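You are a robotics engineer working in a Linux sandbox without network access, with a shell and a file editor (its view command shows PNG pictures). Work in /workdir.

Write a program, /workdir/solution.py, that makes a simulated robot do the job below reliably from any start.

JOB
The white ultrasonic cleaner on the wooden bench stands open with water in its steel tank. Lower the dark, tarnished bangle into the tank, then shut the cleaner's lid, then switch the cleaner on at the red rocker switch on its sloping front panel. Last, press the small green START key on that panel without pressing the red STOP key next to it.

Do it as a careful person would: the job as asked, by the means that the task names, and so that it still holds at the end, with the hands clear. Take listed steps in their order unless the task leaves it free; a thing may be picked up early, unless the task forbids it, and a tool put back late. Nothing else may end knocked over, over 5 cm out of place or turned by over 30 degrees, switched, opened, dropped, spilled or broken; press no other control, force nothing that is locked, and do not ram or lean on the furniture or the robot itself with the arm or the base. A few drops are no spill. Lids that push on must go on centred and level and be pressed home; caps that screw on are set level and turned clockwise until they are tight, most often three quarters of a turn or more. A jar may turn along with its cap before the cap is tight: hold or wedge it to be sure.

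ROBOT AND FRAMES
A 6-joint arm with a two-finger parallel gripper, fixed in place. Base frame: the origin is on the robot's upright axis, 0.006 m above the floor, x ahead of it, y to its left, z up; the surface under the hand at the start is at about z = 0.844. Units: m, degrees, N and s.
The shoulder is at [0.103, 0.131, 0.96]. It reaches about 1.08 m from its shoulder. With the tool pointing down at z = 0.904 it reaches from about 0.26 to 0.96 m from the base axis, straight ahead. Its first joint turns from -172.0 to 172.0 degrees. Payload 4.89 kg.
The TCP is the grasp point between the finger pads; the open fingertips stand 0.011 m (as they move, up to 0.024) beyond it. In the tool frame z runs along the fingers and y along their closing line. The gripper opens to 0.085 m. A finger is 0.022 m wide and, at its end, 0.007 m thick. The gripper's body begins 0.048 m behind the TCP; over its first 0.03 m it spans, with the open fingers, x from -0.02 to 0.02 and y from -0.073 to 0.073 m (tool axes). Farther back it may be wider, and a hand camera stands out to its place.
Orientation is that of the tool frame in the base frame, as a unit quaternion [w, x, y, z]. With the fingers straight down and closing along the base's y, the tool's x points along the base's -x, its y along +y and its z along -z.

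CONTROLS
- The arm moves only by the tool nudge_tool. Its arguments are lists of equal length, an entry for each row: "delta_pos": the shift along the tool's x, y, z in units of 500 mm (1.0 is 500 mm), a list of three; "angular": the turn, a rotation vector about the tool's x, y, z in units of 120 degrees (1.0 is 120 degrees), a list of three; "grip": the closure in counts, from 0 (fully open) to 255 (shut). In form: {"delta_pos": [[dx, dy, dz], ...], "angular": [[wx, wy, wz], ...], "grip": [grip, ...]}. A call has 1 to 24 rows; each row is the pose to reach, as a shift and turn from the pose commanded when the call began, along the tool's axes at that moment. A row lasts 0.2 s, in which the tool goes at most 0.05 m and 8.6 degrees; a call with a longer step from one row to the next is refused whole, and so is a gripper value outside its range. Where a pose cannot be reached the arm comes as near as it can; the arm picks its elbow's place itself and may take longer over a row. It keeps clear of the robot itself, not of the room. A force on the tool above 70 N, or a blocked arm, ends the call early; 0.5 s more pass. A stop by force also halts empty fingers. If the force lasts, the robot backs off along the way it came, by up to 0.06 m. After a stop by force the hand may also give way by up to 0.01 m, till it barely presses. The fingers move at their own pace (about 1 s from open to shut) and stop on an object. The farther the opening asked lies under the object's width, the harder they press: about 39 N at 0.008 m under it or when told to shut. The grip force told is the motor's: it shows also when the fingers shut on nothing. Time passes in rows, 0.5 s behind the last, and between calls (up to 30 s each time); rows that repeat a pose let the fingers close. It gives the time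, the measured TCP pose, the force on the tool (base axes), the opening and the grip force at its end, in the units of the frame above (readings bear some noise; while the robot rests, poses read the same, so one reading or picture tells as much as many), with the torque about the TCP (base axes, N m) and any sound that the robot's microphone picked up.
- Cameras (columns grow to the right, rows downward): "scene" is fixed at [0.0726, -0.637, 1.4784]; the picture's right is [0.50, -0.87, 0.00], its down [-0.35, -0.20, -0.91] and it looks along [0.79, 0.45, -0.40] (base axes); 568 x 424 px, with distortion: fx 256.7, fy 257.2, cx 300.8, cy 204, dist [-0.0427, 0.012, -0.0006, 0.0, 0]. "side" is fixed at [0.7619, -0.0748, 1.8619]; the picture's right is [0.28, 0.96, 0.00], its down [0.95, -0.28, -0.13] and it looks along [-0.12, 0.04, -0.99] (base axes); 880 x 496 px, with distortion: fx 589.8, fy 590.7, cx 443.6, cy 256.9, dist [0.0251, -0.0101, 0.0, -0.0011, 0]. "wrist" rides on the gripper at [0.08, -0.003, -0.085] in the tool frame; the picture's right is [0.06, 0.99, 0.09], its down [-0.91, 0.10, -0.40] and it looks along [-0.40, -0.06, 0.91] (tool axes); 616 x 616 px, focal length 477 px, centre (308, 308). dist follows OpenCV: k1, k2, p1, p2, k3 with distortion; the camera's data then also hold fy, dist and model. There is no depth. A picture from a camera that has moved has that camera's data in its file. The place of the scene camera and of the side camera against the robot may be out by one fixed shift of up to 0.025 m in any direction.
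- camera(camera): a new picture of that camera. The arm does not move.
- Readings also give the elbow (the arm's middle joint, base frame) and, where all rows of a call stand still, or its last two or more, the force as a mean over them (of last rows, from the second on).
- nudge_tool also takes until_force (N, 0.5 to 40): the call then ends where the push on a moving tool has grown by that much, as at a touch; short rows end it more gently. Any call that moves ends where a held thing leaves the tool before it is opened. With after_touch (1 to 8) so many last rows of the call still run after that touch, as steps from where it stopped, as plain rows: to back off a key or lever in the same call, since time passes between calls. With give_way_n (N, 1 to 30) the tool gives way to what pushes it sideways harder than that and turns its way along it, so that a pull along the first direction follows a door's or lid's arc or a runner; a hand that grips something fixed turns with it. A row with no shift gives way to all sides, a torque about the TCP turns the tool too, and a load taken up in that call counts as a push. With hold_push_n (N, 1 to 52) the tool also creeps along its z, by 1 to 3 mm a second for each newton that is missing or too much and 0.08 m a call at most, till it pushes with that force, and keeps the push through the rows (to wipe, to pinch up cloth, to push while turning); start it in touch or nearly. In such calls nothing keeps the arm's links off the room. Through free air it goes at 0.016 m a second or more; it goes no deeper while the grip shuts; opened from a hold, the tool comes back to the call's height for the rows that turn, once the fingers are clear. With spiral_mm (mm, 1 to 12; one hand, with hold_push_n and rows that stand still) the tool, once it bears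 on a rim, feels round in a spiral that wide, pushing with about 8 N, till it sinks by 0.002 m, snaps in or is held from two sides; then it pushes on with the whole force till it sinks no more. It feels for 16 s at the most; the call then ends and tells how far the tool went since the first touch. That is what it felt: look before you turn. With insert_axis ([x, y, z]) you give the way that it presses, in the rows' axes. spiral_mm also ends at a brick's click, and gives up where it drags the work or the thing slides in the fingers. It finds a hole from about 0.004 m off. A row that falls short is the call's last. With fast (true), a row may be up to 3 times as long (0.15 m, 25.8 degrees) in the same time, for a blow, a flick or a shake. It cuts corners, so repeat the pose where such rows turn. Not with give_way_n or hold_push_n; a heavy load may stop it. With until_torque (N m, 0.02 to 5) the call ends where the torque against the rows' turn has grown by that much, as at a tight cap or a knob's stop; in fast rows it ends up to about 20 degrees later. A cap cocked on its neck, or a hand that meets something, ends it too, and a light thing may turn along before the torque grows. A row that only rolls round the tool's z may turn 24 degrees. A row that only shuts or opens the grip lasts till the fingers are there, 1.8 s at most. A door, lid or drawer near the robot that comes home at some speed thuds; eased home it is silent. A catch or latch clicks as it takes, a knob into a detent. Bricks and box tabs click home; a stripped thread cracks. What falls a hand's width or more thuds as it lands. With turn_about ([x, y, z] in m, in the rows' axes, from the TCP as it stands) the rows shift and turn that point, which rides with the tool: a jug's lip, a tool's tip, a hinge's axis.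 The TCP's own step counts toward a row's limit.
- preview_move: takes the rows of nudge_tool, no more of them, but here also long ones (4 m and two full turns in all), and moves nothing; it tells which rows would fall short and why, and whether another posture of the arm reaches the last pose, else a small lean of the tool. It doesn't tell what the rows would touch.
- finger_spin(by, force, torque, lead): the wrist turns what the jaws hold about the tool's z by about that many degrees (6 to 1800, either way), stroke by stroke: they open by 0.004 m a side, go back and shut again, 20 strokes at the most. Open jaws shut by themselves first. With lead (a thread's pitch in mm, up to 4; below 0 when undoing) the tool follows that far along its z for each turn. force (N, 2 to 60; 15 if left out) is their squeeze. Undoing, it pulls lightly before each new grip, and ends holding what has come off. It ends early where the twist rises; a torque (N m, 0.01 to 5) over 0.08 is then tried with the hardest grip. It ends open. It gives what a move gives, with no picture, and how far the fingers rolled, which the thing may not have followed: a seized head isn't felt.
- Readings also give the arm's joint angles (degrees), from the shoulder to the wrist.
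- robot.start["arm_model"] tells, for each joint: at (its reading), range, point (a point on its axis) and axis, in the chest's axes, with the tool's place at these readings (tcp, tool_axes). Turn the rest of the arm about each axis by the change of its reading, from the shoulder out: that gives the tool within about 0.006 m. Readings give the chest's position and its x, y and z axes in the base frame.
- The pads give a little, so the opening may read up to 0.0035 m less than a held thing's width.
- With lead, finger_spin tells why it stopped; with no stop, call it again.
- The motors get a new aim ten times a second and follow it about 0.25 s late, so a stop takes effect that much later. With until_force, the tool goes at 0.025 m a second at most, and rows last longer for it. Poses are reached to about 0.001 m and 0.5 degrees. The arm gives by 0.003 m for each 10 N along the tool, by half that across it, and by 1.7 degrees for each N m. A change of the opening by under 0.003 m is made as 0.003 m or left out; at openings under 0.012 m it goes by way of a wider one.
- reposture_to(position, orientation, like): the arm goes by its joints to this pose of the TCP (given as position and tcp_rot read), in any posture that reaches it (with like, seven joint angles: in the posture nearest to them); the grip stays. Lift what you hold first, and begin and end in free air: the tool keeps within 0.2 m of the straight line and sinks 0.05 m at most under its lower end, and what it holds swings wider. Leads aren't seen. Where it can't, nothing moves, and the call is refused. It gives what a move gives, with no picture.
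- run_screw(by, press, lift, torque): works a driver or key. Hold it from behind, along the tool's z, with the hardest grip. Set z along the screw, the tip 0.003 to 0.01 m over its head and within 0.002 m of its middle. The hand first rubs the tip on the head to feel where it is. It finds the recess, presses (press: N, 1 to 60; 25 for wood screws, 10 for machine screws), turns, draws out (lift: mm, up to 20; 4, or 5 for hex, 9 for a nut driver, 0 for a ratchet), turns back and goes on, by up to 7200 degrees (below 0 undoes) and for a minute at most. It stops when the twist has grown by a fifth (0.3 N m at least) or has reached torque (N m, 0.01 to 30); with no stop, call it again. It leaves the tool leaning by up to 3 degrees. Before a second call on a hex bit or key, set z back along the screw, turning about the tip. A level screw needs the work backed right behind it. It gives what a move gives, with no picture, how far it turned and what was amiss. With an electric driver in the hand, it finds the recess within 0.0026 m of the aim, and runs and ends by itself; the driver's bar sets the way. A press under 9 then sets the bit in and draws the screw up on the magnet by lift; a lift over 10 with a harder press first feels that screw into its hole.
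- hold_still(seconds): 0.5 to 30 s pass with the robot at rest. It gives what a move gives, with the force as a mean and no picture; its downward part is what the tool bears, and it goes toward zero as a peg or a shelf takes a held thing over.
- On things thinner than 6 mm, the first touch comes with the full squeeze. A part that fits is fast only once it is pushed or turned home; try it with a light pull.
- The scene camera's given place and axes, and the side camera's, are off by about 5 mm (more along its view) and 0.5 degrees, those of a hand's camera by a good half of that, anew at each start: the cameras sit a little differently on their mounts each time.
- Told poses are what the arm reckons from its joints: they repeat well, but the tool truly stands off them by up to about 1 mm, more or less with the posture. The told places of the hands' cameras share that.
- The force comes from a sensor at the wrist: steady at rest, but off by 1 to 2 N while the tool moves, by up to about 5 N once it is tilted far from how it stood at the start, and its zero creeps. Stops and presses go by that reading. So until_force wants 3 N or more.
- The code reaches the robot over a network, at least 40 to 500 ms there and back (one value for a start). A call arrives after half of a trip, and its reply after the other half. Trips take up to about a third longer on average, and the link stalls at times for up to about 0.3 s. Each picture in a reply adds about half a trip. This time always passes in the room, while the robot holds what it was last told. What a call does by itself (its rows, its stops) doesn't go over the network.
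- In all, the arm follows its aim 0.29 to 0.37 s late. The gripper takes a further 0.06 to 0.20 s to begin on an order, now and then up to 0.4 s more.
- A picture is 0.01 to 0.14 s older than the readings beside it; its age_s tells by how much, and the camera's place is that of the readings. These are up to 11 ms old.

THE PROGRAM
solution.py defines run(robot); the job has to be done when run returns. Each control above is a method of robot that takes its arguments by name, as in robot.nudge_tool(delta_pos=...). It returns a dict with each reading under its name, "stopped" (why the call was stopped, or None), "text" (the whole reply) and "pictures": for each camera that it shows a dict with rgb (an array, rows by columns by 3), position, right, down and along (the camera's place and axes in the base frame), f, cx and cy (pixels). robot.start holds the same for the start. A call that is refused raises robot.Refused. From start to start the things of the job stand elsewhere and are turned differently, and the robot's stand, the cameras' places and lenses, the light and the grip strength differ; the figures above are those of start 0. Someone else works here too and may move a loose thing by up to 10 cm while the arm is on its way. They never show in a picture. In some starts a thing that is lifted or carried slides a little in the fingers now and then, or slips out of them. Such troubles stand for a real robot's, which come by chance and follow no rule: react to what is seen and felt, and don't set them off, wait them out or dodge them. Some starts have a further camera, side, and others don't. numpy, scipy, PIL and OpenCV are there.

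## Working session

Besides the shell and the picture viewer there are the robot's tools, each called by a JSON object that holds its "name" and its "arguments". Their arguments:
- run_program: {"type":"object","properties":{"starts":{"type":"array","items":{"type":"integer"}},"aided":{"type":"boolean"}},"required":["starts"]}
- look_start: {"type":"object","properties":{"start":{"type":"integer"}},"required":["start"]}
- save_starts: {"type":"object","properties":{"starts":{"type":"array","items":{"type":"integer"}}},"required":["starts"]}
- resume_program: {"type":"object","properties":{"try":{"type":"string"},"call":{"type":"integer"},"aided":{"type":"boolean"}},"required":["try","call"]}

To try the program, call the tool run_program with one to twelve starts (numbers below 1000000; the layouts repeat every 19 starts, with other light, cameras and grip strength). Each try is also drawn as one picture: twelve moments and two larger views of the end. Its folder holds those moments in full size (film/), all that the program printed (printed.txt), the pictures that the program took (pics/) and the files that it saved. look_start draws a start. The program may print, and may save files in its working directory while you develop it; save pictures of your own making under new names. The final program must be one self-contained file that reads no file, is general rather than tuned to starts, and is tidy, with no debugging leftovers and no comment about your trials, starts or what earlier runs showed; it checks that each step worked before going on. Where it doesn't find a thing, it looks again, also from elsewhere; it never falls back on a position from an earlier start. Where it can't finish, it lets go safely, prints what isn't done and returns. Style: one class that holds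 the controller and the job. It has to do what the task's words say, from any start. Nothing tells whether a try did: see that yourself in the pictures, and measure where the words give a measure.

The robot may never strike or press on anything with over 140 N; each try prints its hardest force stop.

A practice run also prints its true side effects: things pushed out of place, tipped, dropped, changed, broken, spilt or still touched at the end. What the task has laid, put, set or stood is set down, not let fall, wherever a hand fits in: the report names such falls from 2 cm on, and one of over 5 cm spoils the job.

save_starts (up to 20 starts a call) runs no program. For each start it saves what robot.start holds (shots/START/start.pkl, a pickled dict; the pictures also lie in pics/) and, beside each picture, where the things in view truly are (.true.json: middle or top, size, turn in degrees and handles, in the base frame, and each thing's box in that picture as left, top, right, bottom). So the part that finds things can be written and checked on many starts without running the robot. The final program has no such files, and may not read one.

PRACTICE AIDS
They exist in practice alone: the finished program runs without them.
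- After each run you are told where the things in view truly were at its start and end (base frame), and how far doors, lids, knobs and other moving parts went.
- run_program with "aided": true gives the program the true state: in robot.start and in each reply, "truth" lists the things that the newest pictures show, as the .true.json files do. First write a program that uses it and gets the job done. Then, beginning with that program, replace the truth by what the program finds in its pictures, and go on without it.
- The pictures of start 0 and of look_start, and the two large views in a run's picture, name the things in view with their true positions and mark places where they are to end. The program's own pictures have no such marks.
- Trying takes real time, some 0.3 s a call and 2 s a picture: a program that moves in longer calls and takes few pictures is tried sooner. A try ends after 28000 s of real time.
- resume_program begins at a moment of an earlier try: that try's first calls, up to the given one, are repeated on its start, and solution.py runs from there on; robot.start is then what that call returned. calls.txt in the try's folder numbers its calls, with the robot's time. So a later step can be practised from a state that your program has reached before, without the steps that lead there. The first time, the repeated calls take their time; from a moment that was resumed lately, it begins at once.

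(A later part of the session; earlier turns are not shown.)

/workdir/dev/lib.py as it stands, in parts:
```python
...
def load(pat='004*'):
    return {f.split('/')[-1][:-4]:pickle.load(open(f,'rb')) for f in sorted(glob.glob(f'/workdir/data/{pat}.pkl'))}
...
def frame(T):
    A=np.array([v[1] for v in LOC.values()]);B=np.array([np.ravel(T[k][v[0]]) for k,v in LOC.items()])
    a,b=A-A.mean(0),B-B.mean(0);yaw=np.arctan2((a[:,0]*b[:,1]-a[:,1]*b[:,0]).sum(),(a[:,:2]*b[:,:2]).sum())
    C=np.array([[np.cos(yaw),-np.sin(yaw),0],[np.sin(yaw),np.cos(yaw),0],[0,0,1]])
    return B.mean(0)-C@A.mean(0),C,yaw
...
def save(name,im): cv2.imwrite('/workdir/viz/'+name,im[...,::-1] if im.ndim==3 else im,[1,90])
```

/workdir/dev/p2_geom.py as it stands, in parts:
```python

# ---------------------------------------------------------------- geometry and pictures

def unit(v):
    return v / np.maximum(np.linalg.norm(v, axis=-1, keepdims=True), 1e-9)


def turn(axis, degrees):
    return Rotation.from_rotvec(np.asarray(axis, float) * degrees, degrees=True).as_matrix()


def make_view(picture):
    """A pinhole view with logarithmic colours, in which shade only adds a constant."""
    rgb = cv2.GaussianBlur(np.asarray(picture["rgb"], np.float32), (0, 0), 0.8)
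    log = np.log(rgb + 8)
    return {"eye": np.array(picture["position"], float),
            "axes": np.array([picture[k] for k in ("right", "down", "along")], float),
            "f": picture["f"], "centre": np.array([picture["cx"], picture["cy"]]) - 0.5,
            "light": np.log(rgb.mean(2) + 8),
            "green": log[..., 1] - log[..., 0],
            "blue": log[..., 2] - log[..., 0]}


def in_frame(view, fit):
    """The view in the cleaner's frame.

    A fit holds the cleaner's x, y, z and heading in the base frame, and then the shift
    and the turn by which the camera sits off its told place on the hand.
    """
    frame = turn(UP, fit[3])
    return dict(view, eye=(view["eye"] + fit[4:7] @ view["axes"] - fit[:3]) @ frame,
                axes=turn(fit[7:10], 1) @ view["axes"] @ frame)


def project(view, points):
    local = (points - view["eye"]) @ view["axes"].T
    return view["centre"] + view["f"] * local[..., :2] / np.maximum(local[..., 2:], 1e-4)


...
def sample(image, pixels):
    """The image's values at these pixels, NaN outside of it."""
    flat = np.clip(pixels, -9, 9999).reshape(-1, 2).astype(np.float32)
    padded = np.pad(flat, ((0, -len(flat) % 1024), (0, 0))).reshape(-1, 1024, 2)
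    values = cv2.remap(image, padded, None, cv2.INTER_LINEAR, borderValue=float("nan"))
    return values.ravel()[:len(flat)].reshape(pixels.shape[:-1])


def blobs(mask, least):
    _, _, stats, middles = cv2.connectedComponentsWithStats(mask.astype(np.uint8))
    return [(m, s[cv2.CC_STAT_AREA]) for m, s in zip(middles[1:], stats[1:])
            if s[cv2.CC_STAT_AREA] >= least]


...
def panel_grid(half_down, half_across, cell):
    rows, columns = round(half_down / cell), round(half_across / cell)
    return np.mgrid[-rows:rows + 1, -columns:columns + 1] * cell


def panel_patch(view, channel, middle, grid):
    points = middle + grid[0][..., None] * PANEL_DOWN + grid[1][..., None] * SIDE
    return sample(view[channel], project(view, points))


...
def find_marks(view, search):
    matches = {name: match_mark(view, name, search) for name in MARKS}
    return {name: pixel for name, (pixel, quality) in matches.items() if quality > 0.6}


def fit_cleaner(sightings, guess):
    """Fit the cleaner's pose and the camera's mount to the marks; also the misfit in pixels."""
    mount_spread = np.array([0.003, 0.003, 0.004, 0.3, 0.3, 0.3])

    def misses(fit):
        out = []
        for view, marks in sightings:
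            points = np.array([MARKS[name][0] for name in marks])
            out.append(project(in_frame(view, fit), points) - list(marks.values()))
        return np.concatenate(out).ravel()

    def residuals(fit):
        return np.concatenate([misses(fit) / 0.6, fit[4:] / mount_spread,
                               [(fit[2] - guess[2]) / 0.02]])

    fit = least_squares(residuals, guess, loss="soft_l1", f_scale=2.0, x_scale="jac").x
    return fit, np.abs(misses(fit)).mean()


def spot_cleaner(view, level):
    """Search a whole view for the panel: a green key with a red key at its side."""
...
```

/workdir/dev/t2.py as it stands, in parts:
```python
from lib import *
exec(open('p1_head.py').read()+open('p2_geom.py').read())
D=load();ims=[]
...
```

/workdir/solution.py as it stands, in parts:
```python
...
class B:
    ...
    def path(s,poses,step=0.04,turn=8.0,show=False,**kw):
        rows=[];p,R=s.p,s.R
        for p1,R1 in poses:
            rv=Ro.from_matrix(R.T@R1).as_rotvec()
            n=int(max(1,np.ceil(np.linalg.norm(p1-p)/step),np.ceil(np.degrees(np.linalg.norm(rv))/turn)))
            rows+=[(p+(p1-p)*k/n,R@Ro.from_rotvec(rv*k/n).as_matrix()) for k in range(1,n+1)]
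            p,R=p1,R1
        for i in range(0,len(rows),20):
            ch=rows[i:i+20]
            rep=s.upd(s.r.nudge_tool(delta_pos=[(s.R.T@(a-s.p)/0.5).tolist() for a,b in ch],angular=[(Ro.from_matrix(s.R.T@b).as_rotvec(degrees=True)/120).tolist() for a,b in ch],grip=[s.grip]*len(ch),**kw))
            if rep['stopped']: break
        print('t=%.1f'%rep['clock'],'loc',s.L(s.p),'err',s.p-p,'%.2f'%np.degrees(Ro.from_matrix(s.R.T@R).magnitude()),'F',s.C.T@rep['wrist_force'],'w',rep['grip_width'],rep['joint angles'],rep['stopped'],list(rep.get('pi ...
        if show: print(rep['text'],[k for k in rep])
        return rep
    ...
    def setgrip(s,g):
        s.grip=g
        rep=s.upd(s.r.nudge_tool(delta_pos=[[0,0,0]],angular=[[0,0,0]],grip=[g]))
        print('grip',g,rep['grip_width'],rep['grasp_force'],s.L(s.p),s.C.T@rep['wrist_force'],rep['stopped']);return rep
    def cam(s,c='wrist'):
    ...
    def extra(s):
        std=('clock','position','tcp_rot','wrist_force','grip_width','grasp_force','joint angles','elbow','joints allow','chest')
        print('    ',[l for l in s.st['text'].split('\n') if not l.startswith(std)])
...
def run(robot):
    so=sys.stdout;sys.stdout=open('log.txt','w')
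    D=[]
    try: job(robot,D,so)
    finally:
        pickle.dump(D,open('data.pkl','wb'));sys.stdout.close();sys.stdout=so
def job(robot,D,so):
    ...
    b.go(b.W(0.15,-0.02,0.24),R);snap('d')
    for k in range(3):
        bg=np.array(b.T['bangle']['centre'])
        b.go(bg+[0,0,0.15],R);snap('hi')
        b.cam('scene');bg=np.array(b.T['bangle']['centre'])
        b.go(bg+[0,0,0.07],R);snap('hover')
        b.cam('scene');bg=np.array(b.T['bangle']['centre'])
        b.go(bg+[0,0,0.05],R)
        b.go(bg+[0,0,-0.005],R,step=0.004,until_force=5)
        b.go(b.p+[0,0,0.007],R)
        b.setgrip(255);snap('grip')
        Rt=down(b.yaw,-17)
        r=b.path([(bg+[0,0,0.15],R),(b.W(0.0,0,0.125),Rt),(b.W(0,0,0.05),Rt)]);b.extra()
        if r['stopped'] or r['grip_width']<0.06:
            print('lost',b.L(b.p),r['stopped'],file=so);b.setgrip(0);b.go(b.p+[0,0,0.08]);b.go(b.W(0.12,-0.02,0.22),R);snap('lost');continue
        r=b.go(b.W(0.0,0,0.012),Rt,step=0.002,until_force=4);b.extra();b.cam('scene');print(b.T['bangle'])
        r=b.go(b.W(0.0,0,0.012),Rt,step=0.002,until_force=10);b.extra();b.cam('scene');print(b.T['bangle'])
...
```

View /workdir/viz/a.jpg

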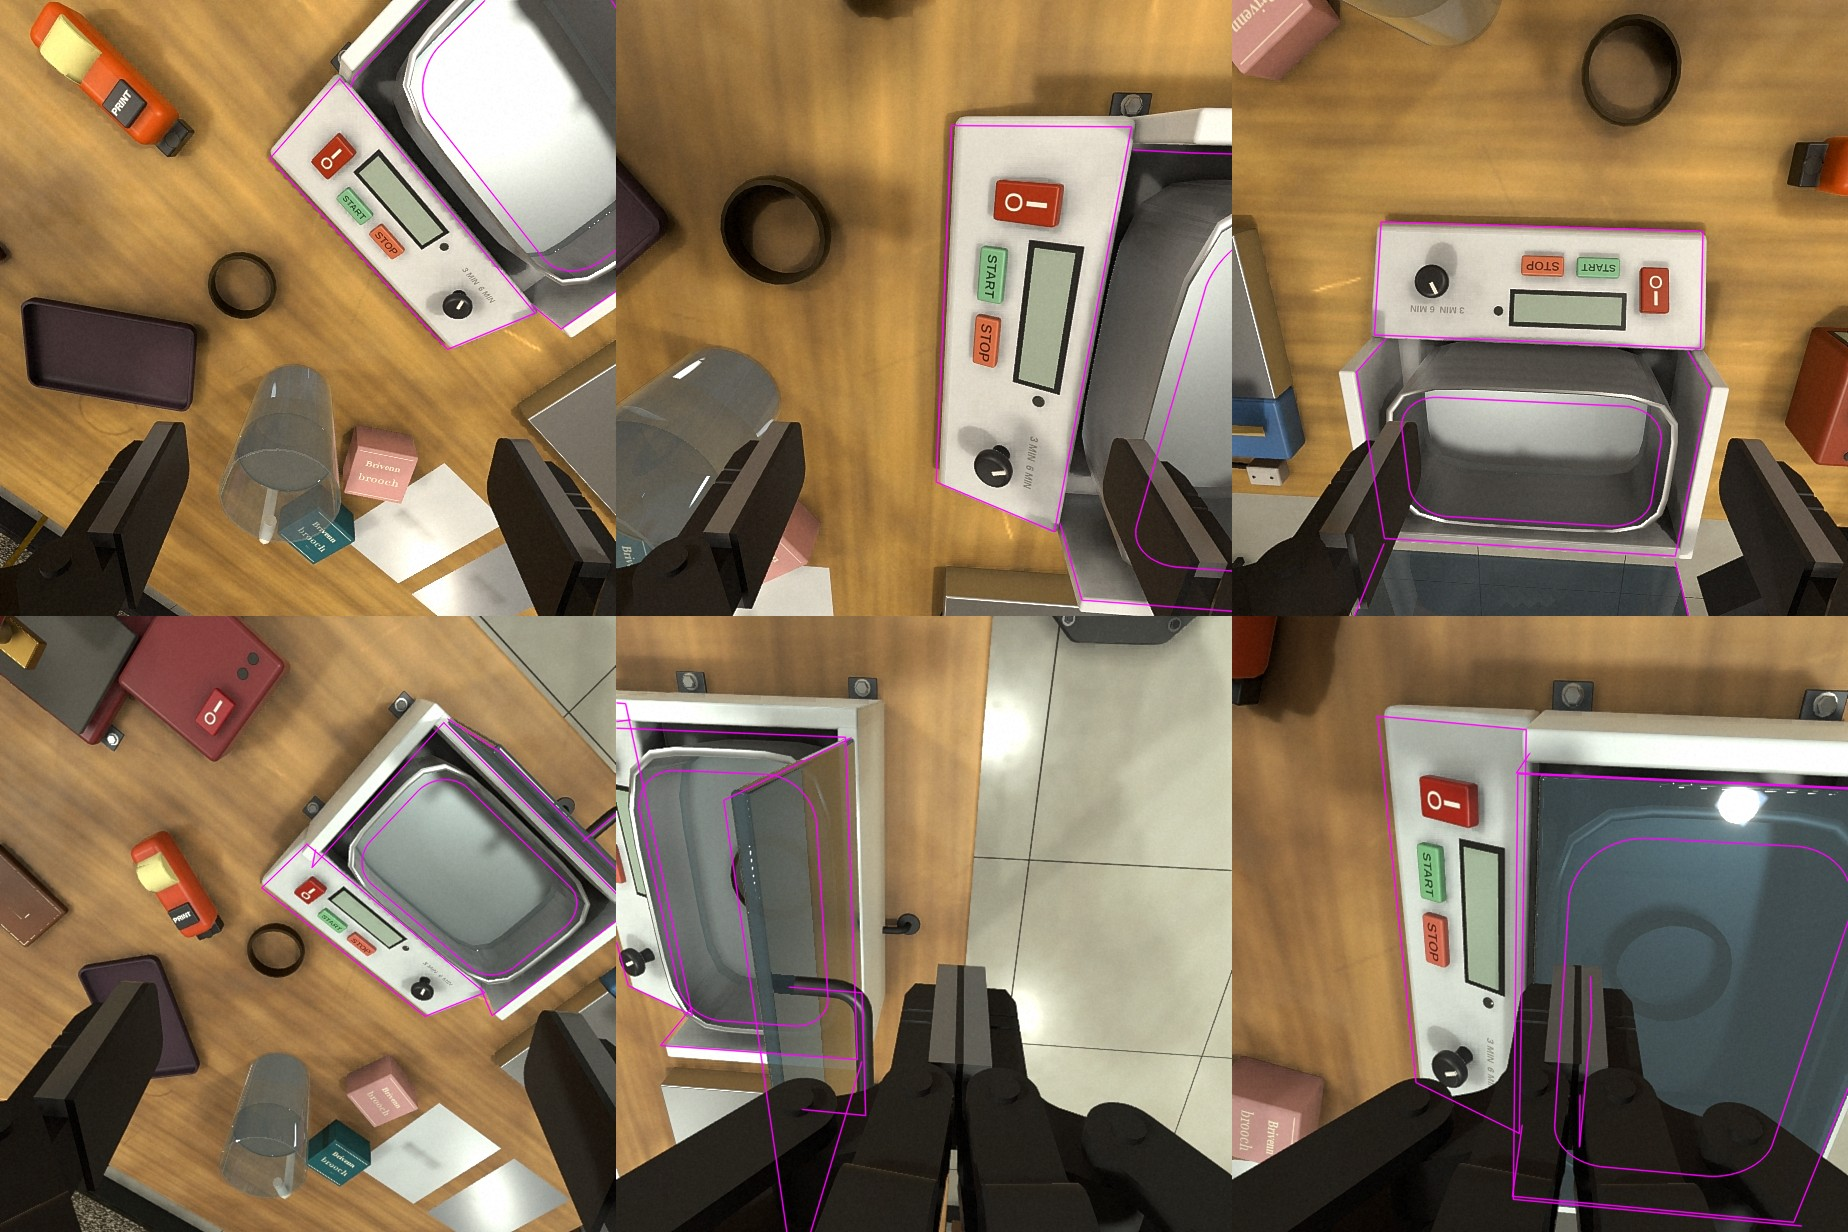

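```bash
cd /workdir/dev; cat > p1_head.py <<'E'
"""Put the bangle into the ultrasonic cleaner, shut the lid, switch on and press START.

Everything is found with the wrist camera. Once the cleaner is found, all places are in its
frame: the origin in the middle of the tank's floor, x toward the control panel, y along the
hinge, z up. A pose is a pair of position and rotation matrix; a ring is a pair of centre and
axis. Lengths are in metres, angles in degrees, forces in newtons.
"""
import itertools

import cv2
import numpy as np
from scipy.optimize import least_squares
from scipy.spatial import cKDTree
from scipy.spatial.transform import Rotation

FRONT, SIDE, UP = np.eye(3)

# The robot.
HUB_AHEAD, UPPER_ARM, FOREARM = 0.06, 0.425, 0.392
WRIST_ASIDE, WRIST_LINK, WRIST_TO_TCP = 0.134, 0.1, 0.242
ROLL_LIMIT = 172
FULL_OPENING = 0.085
CAMERA_AT = np.array([0.08, 0.0, -0.083])
CAMERA_AIM = np.array([-0.309, 0.0, 0.951])  # a line of sight that passes the fingers

# The search, in the base frame: the rough height of the panel, and range, bearing and the
# hand's heading against that bearing for each look.
SEARCH_LEVEL = 0.885
SEARCH_LOOKS = ((0.76, -8, -170), (0.72, -8, -50), (0.70, 20, -50), (0.70, -35, -50),
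                (0.95, -8, -90), (0.50, 0, -90), (0.65, 50, -90), (0.65, -65, -90))

# The cleaner's shape.
BENCH = -0.0345
HINGE = np.array([-0.0837, 0.0, 0.0798])
LID_LENGTH, LID_HALF_WIDTH, LID_HALF_THICKNESS, LID_WIDEST = 0.161, 0.12, 0.003, 100
HANDLE_ALONG, HANDLE_OFF, HANDLE_HALF_WIDTH = 0.130, 0.031, 0.035
PANEL_OUT = np.array([np.sin(np.radians(25)), 0.0, np.cos(np.radians(25))])
PANEL_DOWN = np.cross(SIDE, PANEL_OUT)
MARKS = {  # middle; size down the slope and across it
    "start": (np.array([0.1378, -0.048, 0.0010]), (0.016, 0.034)),
    "stop": (np.array([0.1378, -0.004, 0.0010]), (0.016, 0.034)),
    "rocker": (np.array([0.1237, -0.092, 0.0103]), (0.036, 0.022)),
    "display": (np.array([0.1062, -0.025, 0.0137]), (0.029, 0.092)),
    "lamp": (np.array([0.1035, 0.030, 0.0150]), (0.008, 0.008)),
}
PANEL_MIDDLE = np.array([0.12, -0.03, 0.008])
ROCKER_ON_END = np.array([0.1125, -0.092, 0.0215])
START_TOP = np.array([0.1385, -0.048, 0.0045])

# The bangle's shape.
RING_INNER, RING_OUTER, RING_HALF_HEIGHT = 0.032, 0.035, 0.009
RING_MIDDLE = (RING_INNER + RING_OUTER) / 2

# The hand leans this far toward the panel in the tank, so that the wrist clears the open lid.
TANK_LEAN = 18
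CARRY_HEIGHT, OVER_CLUTTER, OVER_LID = 0.135, 0.16, 0.30
E
python3 - <<'E'
s=open('p2_geom.py').read()
a=s.index('def make_view');b=s.index('def in_frame')
s=s[:a]+'''def attitude(heading, lean=0.0):
    """Fingers down, the camera toward the heading, the hand leaning that way by lean."""
    return turn(UP, heading) @ turn(SIDE, lean) @ np.diag([1.0, -1.0, -1.0])


def lattice(low, high, pitch):
    ticks = [np.linspace(a, b, int(np.ceil((b - a) / pitch)) + 1) for a, b in zip(low, high)]
    return np.stack(np.meshgrid(*ticks, indexing="ij"), -1)


def mean_seen(values, least_share):
    """The mean along the last axis without the NaNs; lessened where too few are left."""
    seen = np.isfinite(values).sum(-1)
    return np.nansum(values, -1) / np.maximum(seen, least_share * values.shape[-1])


def tip_length(opening):
    """How far the fingertips stand beyond the TCP: they swing forward as they shut."""
    return np.sqrt(0.057 ** 2 - (opening / 2 - 0.006) ** 2) - 0.0332


def hand_boxes(opening):
    """Boxes in the tool frame round the fingertips, the fingers, their links and the body."""
    gap, tip = opening / 2, tip_length(opening)
    parts = ((0.011, gap, gap + 0.008, tip - 0.018, tip),
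             (0.013, gap, gap + 0.017, tip - 0.04, tip - 0.018),
             (0.02, gap - 0.004, gap + 0.031, tip - 0.06, tip - 0.04),
             (0.02, 0.0, 0.073, -0.078, tip - 0.06),
             (0.038, 0.0, 0.045, -0.16, -0.078))
    return [(np.array([-x, min(side * inner, side * outer), back]),
             np.array([x, max(side * inner, side * outer), end]))
            for x, inner, outer, back, end in parts for side in (-1, 1)]


def hand_points(opening):
    camera = (CAMERA_AT + (-0.03, -0.025, -0.05), CAMERA_AT + (0.038, 0.025, 0.01))
    return np.concatenate([lattice(low, high, 0.012).reshape(-1, 3)
                           for low, high in hand_boxes(opening) + [camera]])


def make_view(picture):
    """A pinhole view with logarithmic colours, in which shade only adds a constant."""
    rgb = cv2.GaussianBlur(np.asarray(picture["rgb"], np.float32), (0, 0), 0.8)
    log = np.log(rgb + 8)
    return {"eye": np.array(picture["position"], float),
            "axes": np.array([picture[k] for k in ("right", "down", "along")], float),
            "f": picture["f"], "centre": np.array([picture["cx"], picture["cy"]]) - 0.5,
            "light": np.log(rgb.mean(2) + 8),
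            "green": log[..., 1] - log[..., 0],
            "blue": log[..., 2] - log[..., 0]}


'''+s[b:]
a=s.index('def blobs')
s=s[:a]+'''def without_hand(view, pose, opening):
    """The view with NaN where it shows the robot's own hand."""
    mask = np.zeros(view["light"].shape, np.uint8)
    for low, high in hand_boxes(opening):
        points = pose[0] + lattice(low - 0.002, high + 0.002, 0.02).reshape(-1, 3) @ pose[1].T
        points = points[(points - view["eye"]) @ view["axes"][2] > 0.01]
        if len(points) > 2:
            cv2.fillConvexPoly(mask, cv2.convexHull(np.int32(project(view, points))), 1)
    return dict(view, **{channel: np.where(mask, np.float32("nan"), view[channel])
                         for channel in ("light", "green", "blue")})


'''+s[a:]
s=s.replace("[0.003, 0.003, 0.004, 0.3","[0.003, 0.003, 0.006, 0.3")
open('p2_geom.py','w').write(s)
E
cat > p3_see.py <<'E'


def display_shows_text(view):
    patch = panel_patch(view, "light", MARKS["display"][0], panel_grid(0.007, 0.036, 0.0005))
    return np.mean(patch < np.nanpercentile(patch, 85) - 0.6) > 0.1


def lamp_is_lit(view):
    grid = panel_grid(0.007, 0.007, 0.0005)
    patch = panel_patch(view, "light", MARKS["lamp"][0], grid)
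    radius = np.hypot(*grid)
    return np.nanmedian(patch[radius < 0.003]) > np.nanmedian(patch[radius > 0.006]) - 0.25


def on_lid(angle, along, across, off):
    """Points given along the lid from its hinge, across it and off its outer face."""
    return HINGE + np.stack(np.broadcast_arrays(along, across, off), -1) @ turn(SIDE, angle)


def lid_angle(views):
    """The lid's angle as told by its dark handle, or None where that isn't seen."""
    bend = np.radians(np.linspace(15, 165, 24))
    across = HANDLE_HALF_WIDTH * np.sign(np.cos(bend)) * np.sqrt(abs(np.cos(bend)))
    off = HANDLE_OFF * np.sqrt(np.sin(bend))
    angles = np.arange(-2, LID_WIDEST + 4, 0.5)
    handles = np.array([on_lid(angle, HANDLE_ALONG, across, off) for angle in angles])
    contrasts = []
    for view in views:
        pixels = project(view, handles)
        scale = view["f"] / np.linalg.norm(handles - view["eye"], axis=-1, keepdims=True)
        aside = unit(np.gradient(pixels, axis=1))[..., ::-1] * (1, -1) * scale
        left, bar_left, bar_right, right = (sample(view["light"], pixels + d * aside)
                                            for d in (-0.007, -0.002, 0.002, 0.007))
        contrasts.append(np.tanh(np.minimum(left - bar_left, right - bar_right) / 0.3))
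    scores = mean_seen(np.concatenate(contrasts, -1), 0.8 / len(views))
    if scores.max() < 0.4:
        return None
    near = (scores > 0.8 * scores.max()) & (abs(angles - angles[scores.argmax()]) < 5)
    return angles[near].mean()


def cleaner_points():
    """Points that fill the housing, the tank's wall, the panel and its controls."""
    points = lattice((-0.09, -0.134, BENCH), (0.167, 0.134, 0.08), 0.004).reshape(-1, 3)
    x, y, z = points.T
    over_panel = (points - MARKS["display"][0]) @ PANEL_OUT
    from_core = np.hypot(np.maximum(abs(x) - 0.025, 0), np.maximum(abs(y) - 0.065, 0))
    solid = (x > 0.08) & (over_panel < 0)
    solid |= (x < 0.082) & ((abs(y) > 0.118) | (x < -0.075))
    solid |= (abs(from_core - 0.031 - 0.13 * z) < 0.003) & (z < 0.073)
    solid |= (np.hypot(x - 0.128, y - 0.083) < 0.018) & (over_panel < 0.03)
    for name, height in (("start", 0.006), ("stop", 0.006), ("rocker", 0.011)):
        middle, (deep, wide) = MARKS[name]
        solid |= ((abs((points - middle) @ PANEL_DOWN) < deep / 2)
                  & (abs(y - middle[1]) < wide / 2) & (over_panel < height))
    return points[solid]


def lid_points(angle):
    plate = lattice((0, -LID_HALF_WIDTH, 0), (LID_LENGTH, LID_HALF_WIDTH, 0), 0.006)
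    handle = lattice((HANDLE_ALONG, -HANDLE_HALF_WIDTH, 0),
                     (HANDLE_ALONG, HANDLE_HALF_WIDTH, HANDLE_OFF), 0.006)
    return on_lid(angle, *np.concatenate([plate.reshape(-1, 3), handle.reshape(-1, 3)]).T)


def in_tank(point):
    return abs(point[0]) < 0.05 and abs(point[1]) < 0.09 and point[2] < 0.045


def over_cleaner(points):
    return (abs(points[..., 0] - 0.04) < 0.135) & (abs(points[..., 1]) < 0.145)


# ---------------------------------------------------------------- seeing the bangle

def ring_spokes(axes, count):
    """Unit vectors from the centres of rings with these axes to places round their walls."""
    first = unit(np.cross(axes, (0.6, 0.8, 0.0)))[..., None, :]
    second = np.cross(axes[..., None, :], first)
    angles = np.linspace(0, 2 * np.pi, count, endpoint=False)[:, None]
    return np.cos(angles) * first + np.sin(angles) * second


def ring_scores(views, centres, axes, slack):
    """How well each ring shows as a dark band with both of its edges, from 0 to 1."""
    spokes = ring_spokes(axes, 32)
    wall = centres[:, None] + RING_MIDDLE * spokes
    edges = []
    for view in views:
        middle = project(view, wall)
        normal = unit(np.roll(middle, 1, 1) - np.roll(middle, -1, 1))[..., ::-1] * (1, -1)
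        half = sum(abs(((project(view, wall + extent) - middle) * normal).sum(-1, keepdims=True))
                   for extent in ((RING_OUTER - RING_MIDDLE) * spokes,
                                  RING_HALF_HEIGHT * axes[:, None]))
        scale = view["f"] / np.linalg.norm(centres - view["eye"], axis=-1)[:, None, None]
        margin = np.maximum(slack * scale, 2.0)
        for way in (normal, -normal):
            edges.append(sample(view["light"], middle + (half + margin) * way)
                         - sample(view["light"], middle + np.maximum(half - margin, 0) * way))
    return mean_seen(np.tanh(np.concatenate(edges, -1) / 0.5), 0.6)


def refine_ring(views, ring, free, spread=0.004):
    """Climb to the ring that fits best; unless free, it only shifts in its own plane."""
    random = np.random.default_rng(0)
    centre, axis = ring
    for size in spread * 0.72 ** np.arange(10):
        shifts, tilts = random.normal(0, size, (2, 300 if free else 80, 3))
        shifts[0] = tilts[0] = 0
        if not free:
            shifts, tilts = shifts - np.outer(shifts @ axis, axis), 0 * tilts
        centres, axes = centre + shifts, unit(axis + tilts / RING_OUTER)
        best = np.argsort(-ring_scores(views, centres, axes, max(size, 0.001)))[:3]
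        centre, axis = centres[best].mean(0), unit(axes[best].mean(0))
    score = ring_scores(views, centre[None], axis[None], 0.0015)[0]
    return score, (centre, axis if axis[2] > 0 else -axis)


def dark_share(views, points):
    """For each row of points, the share of its sightings that are much darker than usual."""
    shade = np.concatenate([np.nanmedian(view["light"][::4, ::4])
                            - sample(view["light"], project(view, points)) for view in views], -1)
    return mean_seen(np.where(np.isnan(shade), np.nan, shade > 0.4), 0.6)


def best_ring(views, centres, axes, free, tries):
    dark = dark_share(views, centres[:, None] + RING_MIDDLE * ring_spokes(axes, 12))
    keep = np.argsort(-dark)[:min(8000, np.count_nonzero(dark > 0.45))]
    if not len(keep):
        return 0.0, None
    keep = keep[np.argsort(-ring_scores(views, centres[keep], axes[keep], 0.003))[:tries]]
    return max((refine_ring(views, (centres[i], axes[i]), free) for i in keep),
               key=lambda found: found[0])


def flat_ring(views, near, radius):
    """The best ring that lies flat on the bench or on the tank's floor, with its score."""
    reach = np.array([radius, radius, 0])
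    centres = lattice(near - reach, near + reach, 0.003).reshape(-1, 3)
    tank = (abs(centres[:, 0]) < 0.025) & (abs(centres[:, 1]) < 0.065)
    centres[:, 2] = np.where(tank, 0, BENCH) + RING_HALF_HEIGHT
    centres = centres[tank | ~over_cleaner(centres)]
    return best_ring(views, centres, np.tile(UP, (len(centres), 1)), False, 3)


def leaning_ring(views, near, radius):
    """The best ring of any slant, through places that are dark in every view."""
    places = lattice((near[0] - radius, near[1] - radius, BENCH + 0.003),
                     (near[0] + radius, near[1] + radius, 0.1), 0.003).reshape(-1, 3)
    places = places[dark_share(views, places[:, None]) > 0.99]
    if len(places) < 20:
        return 0.0, None
    random = np.random.default_rng(0)
    axes, ways = unit(random.normal(size=(2, 300000, 3)))
    centres = random.choice(places, len(axes)) + RING_MIDDLE * unit(np.cross(axes, ways))
    return best_ring(views, centres, axes, True, 8)


def clutter_points(views, centre):
    """Points that fill what stands round the bangle: all of it, and what may be tall glass."""
    floor = lattice((centre[0] - 0.22, centre[1] - 0.22, BENCH),
                    (centre[0] + 0.22, centre[1] + 0.22, BENCH), 0.004)
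    bench = ~over_cleaner(floor) & (np.linalg.norm((floor - centre)[..., :2], axis=-1) > 0.04)
    seen, bare = np.zeros((2,) + bench.shape, bool)
    glassy = np.ones(bench.shape, bool)
    for view in views:
        light, green, blue = (sample(view[channel], project(view, floor))
                              for channel in ("light", "green", "blue"))
        shown = bench & np.isfinite(light)
        wood = shown & (blue < -0.3) & (green > blue + 0.1)
        if not wood.any():
            continue
        light, green, blue = (c - np.median(c[wood]) for c in (light, green, blue))
        seen |= shown
        bare |= (abs(green) < 0.13) & (abs(blue) < 0.25) & (light > -0.9)
        glassy &= ~shown | ((green > 0.08) & (light > -0.7))
    clouds = []
    for mask, height in ((seen & ~bare, 0.05), (seen & ~bare & glassy, 0.155)):
        mask = cv2.morphologyEx(np.uint8(mask), cv2.MORPH_OPEN, np.ones((3, 3), np.uint8)) > 0
        clouds.append(np.concatenate([floor[mask] + z * UP for z in np.arange(height, 0, -0.01)]))
    return clouds
E
cat > p4_job.py <<'E'


# ---------------------------------------------------------------- the controller and the job

class CleanerJob:
    """Drives the arm through the job. A step that can't be done raises RuntimeError."""

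    def __init__(self, robot):
        self.robot = robot
        self.reading = robot.start
        self.fit = np.zeros(10)
        self.grip = 0
        self.cleaner = None
        self.held_width = None

    def run(self):
        steps = [("find the cleaner", self.find_cleaner),
                 ("lower the bangle into the tank", self.load_bangle),
                 ("shut the lid", self.shut_lid),
                 ("switch the cleaner on", self.switch_on),
                 ("press START", self.press_start)]
        for index, (_, step) in enumerate(steps):
            try:
                step()
            except (RuntimeError, self.robot.Refused) as trouble:
                print(f"Stopped: {trouble}.")
                print("Not done: " + ", ".join(name for name, _ in steps[index:]) + ".")
                self.withdraw()
                return
        print("Done: the bangle is in the tank, the lid is shut and the cleaner is running.")

    # ------------------------------------------------------------ the arm

    def from_base(self, point):
        return (np.asarray(point) - self.fit[:3]) @ turn(UP, self.fit[3])

    @property
    def pose(self):
        rotation = Rotation.from_quat(np.roll(self.reading["tcp_rot"], -1)).as_matrix()
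        return self.from_base(self.reading["position"]), turn(UP, -self.fit[3]) @ rotation

    @property
    def hub(self):
        """Where the axes of the first two joints meet."""
        return self.from_base(self.robot.start["chest position"] + HUB_AHEAD * FRONT)

    def posture(self, pose):
        """The arm at a pose: its last joint's angle, its reach to spare, and its links."""
        (position, rotation), hub = pose, self.hub
        wrist = position - WRIST_TO_TCP * rotation[:, 2]
        x, y, _ = wrist - hub
        bearing = np.arctan2(y, x) - np.arcsin(min(WRIST_ASIDE / np.hypot(x, y), 1))
        left = turn(UP, np.degrees(bearing)) @ SIDE
        roll = np.degrees(np.arctan2(left @ rotation[:, 0], left @ rotation[:, 1]))
        cuff = wrist - WRIST_LINK * unit(np.cross(rotation[:, 2], left)) - WRIST_ASIDE * left
        span = np.linalg.norm(cuff - hub)
        rise = np.arccos(min((UPPER_ARM ** 2 + span ** 2 - FOREARM ** 2)
                             / (2 * UPPER_ARM * span), 1))
        elbow = hub + UPPER_ARM * turn(left, -np.degrees(rise)) @ unit(cuff - hub)
        links = ((hub + 0.14 * left, elbow + 0.14 * left, 0.06),
                 (elbow + 0.15 * left, elbow, 0.06),
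                 (elbow, cuff, 0.045),
                 (cuff - 0.01 * left, cuff + 0.145 * left, 0.045),
                 (cuff + WRIST_ASIDE * left, wrist, 0.045))
        return roll, UPPER_ARM + FOREARM - span, links

    def reaches(self, pose):
        roll, spare, _ = self.posture(pose)
        return abs(roll) < ROLL_LIMIT and spare > 0.012

    def rows_between(self, begin, end, step):
        """Poses along a straight line, rolling the way round that the last joint allows."""
        cross = np.cross(begin[1][:, 2], end[1][:, 2])
        swing = np.degrees(np.arctan2(np.linalg.norm(cross), begin[1][:, 2] @ end[1][:, 2]))
        rest = (turn(unit(cross), swing) @ begin[1]).T @ end[1]
        twist = np.degrees(np.arctan2(rest[1, 0], rest[0, 0]))
        twist += 360 * round((self.posture(end)[0] - self.posture(begin)[0] - twist) / 360)
        count = int(max(np.linalg.norm(end[0] - begin[0]) / step, np.hypot(swing, twist) / 7.5))
        return [(begin[0] + t * (end[0] - begin[0]),
                 turn(unit(cross), t * swing) @ begin[1] @ turn(UP, t * twist))
                for t in np.linspace(0, 1, count + 2)[1:]]

    def move(self, *poses, step=0.04, **options):
        """Go straight from pose to pose; returns why the robot stopped early, or None."""
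        rows = [row for begin, end in zip((self.pose,) + poses, poses)
                for row in self.rows_between(begin, end, step)]
        for first in range(0, len(rows), 24):
            batch = rows[first:first + 24]
            position, rotation = self.pose
            self.reading = self.robot.nudge_tool(
                delta_pos=[((p - position) @ rotation / 0.5).tolist() for p, _ in batch],
                angular=[(Rotation.from_matrix(rotation.T @ r).as_rotvec(degrees=True)
                          / 120).tolist() for _, r in batch],
                grip=[self.grip] * len(batch), **options)
            if self.reading["stopped"]:
                return self.reading["stopped"]
            if np.linalg.norm(self.pose[0] - batch[-1][0]) > 0.009 and not options:
                return "the arm fell short of its aim"
        return None

    def shift(self, by, **options):
        position, rotation = self.pose
        return self.move((position + by, rotation), **options)

    def go(self, *poses, **options):
        stopped = self.move(*poses, **options)
        if stopped:
            raise RuntimeError(stopped)

    def above(self, pose, height):
        """The pose raised to at least that height, and drawn in as far as the reach needs."""
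        position = np.append(pose[0][:2], max(pose[0][2], height))
        inward = unit((self.hub - position) * (1, 1, 0))
        for distance in np.arange(0, 0.3, 0.01):
            if self.posture((position + distance * inward, pose[1]))[1] > 0.012:
                break
        return position + distance * inward, pose[1]

    def travel(self, pose, height=OVER_CLUTTER):
        """Go to a pose, crossing over at that height or higher."""
        ends = [self.above(end, height) for end in (self.pose, pose) if end[0][2] < height - 0.003]
        self.go(*ends, pose)

    def open_to(self, opening):
        self.grip = int(np.clip(round(255 * (1 - opening / FULL_OPENING)), 0, 255))
        self.reading = self.robot.nudge_tool(delta_pos=[[0, 0, 0]], angular=[[0, 0, 0]],
                                             grip=[self.grip])

    def holding(self):
        return (self.held_width is not None and self.reading["grasp_force"] > 8
                and self.reading["grip_width"] > max(self.held_width - 0.005, 0.001))

    def withdraw(self):
        """Set down what is held on whatever is under it, and lift the hand clear."""
        try:
            if self.holding():
                self.shift((BENCH - self.pose[0][2]) * UP, step=0.004, until_force=4)
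                self.open_to(self.held_width + 0.02)
            self.move(self.above(self.pose, OVER_CLUTTER))
        except self.robot.Refused as trouble:
            print(f"The hand could not be lifted clear: {trouble}.")

    # ------------------------------------------------------------ the camera

    def viewpoint(self, target, distance, heading, lean):
        """A pose that shows the target, tipped toward the robot as far as the reach needs."""
        axis = np.cross(UP, unit((self.hub - target) * (1, 1, 0)))
        for tip, swerve in itertools.product(range(0, 50, 3), (0, -20, 20)):
            rotation = turn(axis, tip) @ attitude(heading + swerve, lean)
            pose = target - rotation @ (CAMERA_AT + distance * CAMERA_AIM), rotation
            if self.reaches(pose) and self.posture(pose)[1] > 0.03:
                return pose
        return None

    def picture(self):
        return make_view(self.robot.camera(camera="wrist")["pictures"]["wrist"])

    def view(self):
        return without_hand(in_frame(self.picture(), self.fit), self.pose,
                            self.reading["grip_width"])

    def look(self, target, distance, *attitudes):
        """Views of the target, one for each heading and lean that can be reached."""
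        views = []
        for heading, lean in attitudes:
            pose = self.viewpoint(np.asarray(target), distance, heading, lean)
            if pose is not None:
                self.travel(pose)
                views.append(self.view())
        return views

    # ------------------------------------------------------------ finding the cleaner

    def find_cleaner(self):
        height = SEARCH_LEVEL + 0.43
        for reach, bearing, heading in SEARCH_LOOKS:
            self.fit = np.zeros(10)
            target = turn(UP, bearing) @ (reach, 0, SEARCH_LEVEL)
            pose = self.viewpoint(target, 0.53, bearing + heading, -18)
            if pose is None:
                continue
            self.travel(self.above(pose, height), height)
            view = self.picture()
            fit = spot_cleaner(view, SEARCH_LEVEL)
            if fit is not None and self.measure_cleaner(view, fit):
                return
        raise RuntimeError("the cleaner's panel is nowhere to be seen")

    def measure_cleaner(self, first_view, fit):
        """See the panel from several sides, which also tells how the camera truly sits."""
        self.fit = fit
        sightings = [(first_view, find_marks(in_frame(first_view, fit), 0.005))]
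        for distance, heading, lean in ((0.32, -150, -15), (0.28, -80, -20),
                                        (0.26, -70, 15), (0.26, -5, 15)):
            pose = self.viewpoint(PANEL_MIDDLE, distance, heading, lean)
            if pose is None:
                continue
            self.travel(pose, OVER_LID if self.pose[0][0] < 0.08 else 0.12)
            view = self.picture()
            marks = find_marks(in_frame(view, self.fit), 0.012)
            if len(marks) >= 3:
                sightings.append((view, marks))
                self.fit, misfit = fit_cleaner(sightings, self.fit)
                if misfit > 2:
                    return False
        return len(sightings) >= 3

    # ------------------------------------------------------------ the bangle

    def load_bangle(self):
        angle = self.clear_lid()
        self.cleaner = cKDTree(np.concatenate([cleaner_points(), lid_points(angle)]))
        near, set_down = None, False
        for _ in range(12):
            ring, views = self.find_bangle(near)
            near = ring[0]
            if in_tank(near) and set_down:
                return
            grasp = self.plan_grasp(ring, views)
            if grasp is None and in_tank(near):
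                print("The bangle slipped into the tank and can't be taken up again.")
                return
            if grasp is not None and self.take(ring, grasp):
                set_down = self.lower_into_tank(grasp)
                near = self.release(grasp)
        raise RuntimeError("the bangle could not be carried into the tank")

    def find_bangle(self, near):
        """The bangle's ring and the views that show it; looks round if it isn't near."""
        places = [(0.25, -0.04), (0.12, -0.03), (0.0, 0.0), (0.25, 0.17), (0.27, -0.22),
                  (0.42, -0.04), (0.08, 0.22), (0.1, -0.2), (0.42, 0.2), (0.45, -0.28)]
        places = ([] if near is None else [tuple(near[:2])]) + places
        second_looks = 3
        while places:
            target = np.append(places.pop(0), BENCH / 2)
            ring, views = self.inspect(target)
            if ring is None:
                continue
            if np.linalg.norm((ring[0] - target)[:2]) < 0.07 or not second_looks:
                return ring, views
            second_looks -= 1
            places.insert(0, tuple(ring[0][:2]))
        raise RuntimeError("the bangle is nowhere to be seen")

    def inspect(self, target):
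        """Look for the bangle round one place: lying flat, or else at any slant."""
        if target[0] < 0.06:
            target = np.array([0.005, target[1], 0.0])
            distance, first, more = 0.43, ((-50, -12), (-5, 0)), ((-90, 5), (-90, -35))
        else:
            distance, first, more = 0.36, ((-70, -5), (-10, -12)), ((-10, 12), (-90, -38))
        views = self.look(target, distance, *first)
        if not views:
            return None, views
        flat_score, flat = flat_ring(views, target, 0.2)
        if flat_score > 0.85:
            return flat, views
        views += self.look(target, distance, *more)
        flat_score, flat = flat_ring(views[-2:], target, 0.2)
        score, ring = leaning_ring(views, target, 0.13)
        if flat_score > max(0.65, score - 0.04):
            return flat, views[-2:]
        return (ring if score > 0.5 else None), views

    def grasps(self, ring):
        """Ways to take the ring, across it or by its wall, each with how awkward it is."""
        centre, axis = ring
        cross = np.cross(UP, axis)
        slant = turn(unit(cross), np.degrees(np.arccos(min(axis[2], 1))))
        for heading, lean, aside, spare in itertools.product(
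                range(0, 360, 10), (0, 10, TANK_LEAN, 25, -12, -24, -40, -60),
                (0, -RING_MIDDLE, RING_MIDDLE), (0.002, 0.009)):
            rotation = slant @ attitude(heading, lean)
            if rotation[2, 2] > -np.cos(np.radians(38)):
                continue
            width, opening = ((RING_OUTER - RING_INNER, 0.03) if aside
                              else (2 * RING_OUTER, FULL_OPENING))
            depth = (tip_length(width) + 0.011 * abs(np.tan(np.radians(lean)))
                     + (spare - RING_HALF_HEIGHT) / np.cos(np.radians(lean)))
            offset = np.array([0, aside, depth])
            yield {"pose": (centre - rotation @ offset, rotation), "offset": offset,
                   "width": width, "opening": opening,
                   "cost": max(lean / 60, -lean / 30) + 1.5 * bool(aside) + 80 * spare}

    def plan_grasp(self, ring, views):
        """The grasp that keeps the hand and the arm best clear of everything, or None."""
        low, tall = (cKDTree(points) for points in clutter_points(views, ring[0]))
        tank_roll = self.posture((np.zeros(3), attitude(0, TANK_LEAN)))[0]
        best, least = None, np.inf
        for grasp in sorted(self.grasps(ring), key=lambda g: g["cost"]):
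            position, rotation = grasp["pose"]
            roll, _, links = self.posture(grasp["pose"])
            cost = grasp["cost"] + abs(roll - tank_roll) / 400
            hover = position - 0.05 * rotation[:, 2], rotation
            if cost >= least or not (self.reaches(grasp["pose"]) and self.reaches(hover)):
                continue
            hand = position + hand_points(grasp["opening"]) @ rotation.T
            arm_gap = min(self.cleaner.query(np.linspace(a, b, 20), distance_upper_bound=0.1)[0]
                          .min() - radius for a, b, radius in links)
            hand_gap, low_gap, tall_gap = (
                tree.query(hand, distance_upper_bound=bound)[0].min()
                for tree, bound in ((self.cleaner, 0.02), (low, 0.02), (tall, 0.09)))
            if arm_gap < 0.008 or hand_gap < 0.004:
                continue
            gaps = [(arm_gap, 0.04, 2), (hand_gap, 0.02, 2)]
            if not over_cleaner(ring[0]):
                gaps += [(low_gap, 0.02, 5), (tall_gap, 0.09, 5)]
            cost += sum(weight * max(0, 1 - gap / ample) ** 2 for gap, ample, weight in gaps)
            if cost < least:
                best, least = grasp, cost
        return best

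    def track(self, ring):
        """Where the ring is now, or None if it has been moved away."""
        score, seen = refine_ring([self.view()], ring, False, 0.005)
        stays = np.linalg.norm(seen[0] - ring[0]) < 0.008
        return seen if stays and score > (0.5 if ring[1][2] == 1 else 0.3) else None

    def take(self, ring, grasp):
        """Close in on the ring, looking again on the way, and grip it; False if that fails."""
        rotation, width = grasp["pose"][1], grasp["width"]
        ahead = rotation[:, 2]

        def short_of(distance):
            return ring[0] - rotation @ grasp["offset"] - distance * ahead, rotation

        self.open_to(grasp["opening"])
        hover = short_of(0.05)
        self.travel(hover)
        for distance in (0.024, 0.0):
            ring = self.track(ring)
            if ring is None or self.move(short_of(distance), step=0.004, until_force=4):
                break
        else:
            if self.track(ring) is not None:
                if ring[1][2] == 1:
                    self.feel_for_ground(grasp)
                self.held_width = width
                self.open_to(width - 0.014)
                if self.holding() and self.reading["grip_width"] < width + 0.007:
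                    return True
                self.held_width = None
                self.open_to(grasp["opening"])
        self.go(hover, step=0.02)
        return False

    def feel_for_ground(self, grasp):
        """Touch what the ring lies on, so that the fingers take all of its height."""
        pose = self.pose
        swing = tip_length(grasp["width"]) - tip_length(grasp["opening"])
        if self.shift(-0.02 * UP, step=0.002, until_force=4):
            self.shift(-(swing + 0.0015) * pose[1][:, 2], step=0.004, until_force=10)
        else:
            self.go(pose)

    def lower_into_tank(self, grasp):
        """Carry the bangle over and lower it till it bears on the tank's floor."""
        position, rotation = self.pose
        leaning = attitude(0, TANK_LEAN)
        floor = -leaning @ (grasp["offset"] * SIDE) / 2
        way = [(position - 0.05 * rotation[:, 2], rotation)]
        if not in_tank(position):
            way.append(self.above(way[0], CARRY_HEIGHT))
            if rotation[0, 0] < np.cos(np.radians(40)):
                way.append(self.above((way[-1][0], attitude(-25)), CARRY_HEIGHT))
            way.append((floor + CARRY_HEIGHT * UP, leaning))
        if self.move(way[0], step=0.02) or (way[1:] and self.move(*way[1:], step=0.03)):
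            return False
        if not self.holding() or self.move((floor + 0.05 * UP, leaning), until_force=8):
            return False
        touch = self.move((floor + 0.006 * UP, leaning), step=0.002, until_force=9)
        return bool(touch) and (self.holding() or self.pose[0][2] < 0.032)

    def release(self, grasp):
        """Let go and draw the hand back; returns where the bangle should be."""
        if self.holding() and self.pose[0][2] > 0.052:
            raise RuntimeError("the way into the tank is blocked")
        position, rotation = self.pose
        self.held_width = None
        self.open_to(grasp["opening"])
        if position[2] < 0.07:
            self.go((position - 0.05 * rotation[:, 2], rotation), step=0.015)
        self.go(self.above(self.pose, OVER_CLUTTER))
        self.open_to(FULL_OPENING)
        return position + rotation @ grasp["offset"]

    # ------------------------------------------------------------ the lid

    def see_lid(self):
        """The lid's angle, from views that take in the whole arc of its handle."""
        views = []
        for pair in (((-5, -5), (-90, 5)), ((-60, -18), (-120, 15))):
            views += self.look((-0.04, 0.0, 0.16), 0.32, *pair)
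            angle = lid_angle(views) if views else None
            if angle is not None:
                return angle
        raise RuntimeError("the lid's handle is nowhere to be seen")

    def sweep_lid(self, begin, end):
        """Push the lid round its hinge with the shut fingertips, beside the handle."""
        side = np.sign(begin - end)
        rotation = attitude(-90)
        arc = [(on_lid(angle, 0.143, -0.08, side * LID_HALF_THICKNESS)
                + (-side * 0.008, 0, tip_length(0)), rotation)
               for angle in np.linspace(begin, end, int(abs(begin - end) / 5) + 2)]
        self.open_to(0)
        self.travel(self.above(arc[0], OVER_LID), OVER_LID)
        self.go(self.above(arc[0], arc[0][0][2] + 0.03))
        if not self.move(arc[0], until_force=5):
            self.move(*arc[1:], step=0.02, until_force=30)

    def clear_lid(self):
        """Make sure that the lid stands open far enough for the hand; returns its angle."""
        for _ in range(3):
            angle = self.see_lid()
            if angle > 85:
                return angle
            if angle < 45:
                break
            self.open_lid(angle)
        raise RuntimeError("the lid doesn't stand open")

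    def open_lid(self, angle):
        raise RuntimeError("the lid doesn't stand open")

    def shut_lid(self):
        begin = LID_WIDEST + 8
        home = HINGE[2] + LID_HALF_THICKNESS + tip_length(0)
        for force in (7, 18, 35):
            self.sweep_lid(begin, 3)
            self.shift((home - 0.008 - 0.0003 * force - self.pose[0][2]) * UP,
                       step=0.001, until_force=force)
            felt_home = abs(self.pose[0][2] - home) < 0.005
            self.go(self.above(self.pose, OVER_LID))
            angle = self.see_lid()
            if angle < (4 if felt_home else 1.5):
                return
            begin = angle + 10
        raise RuntimeError("the lid doesn't shut")

    # ------------------------------------------------------------ the panel

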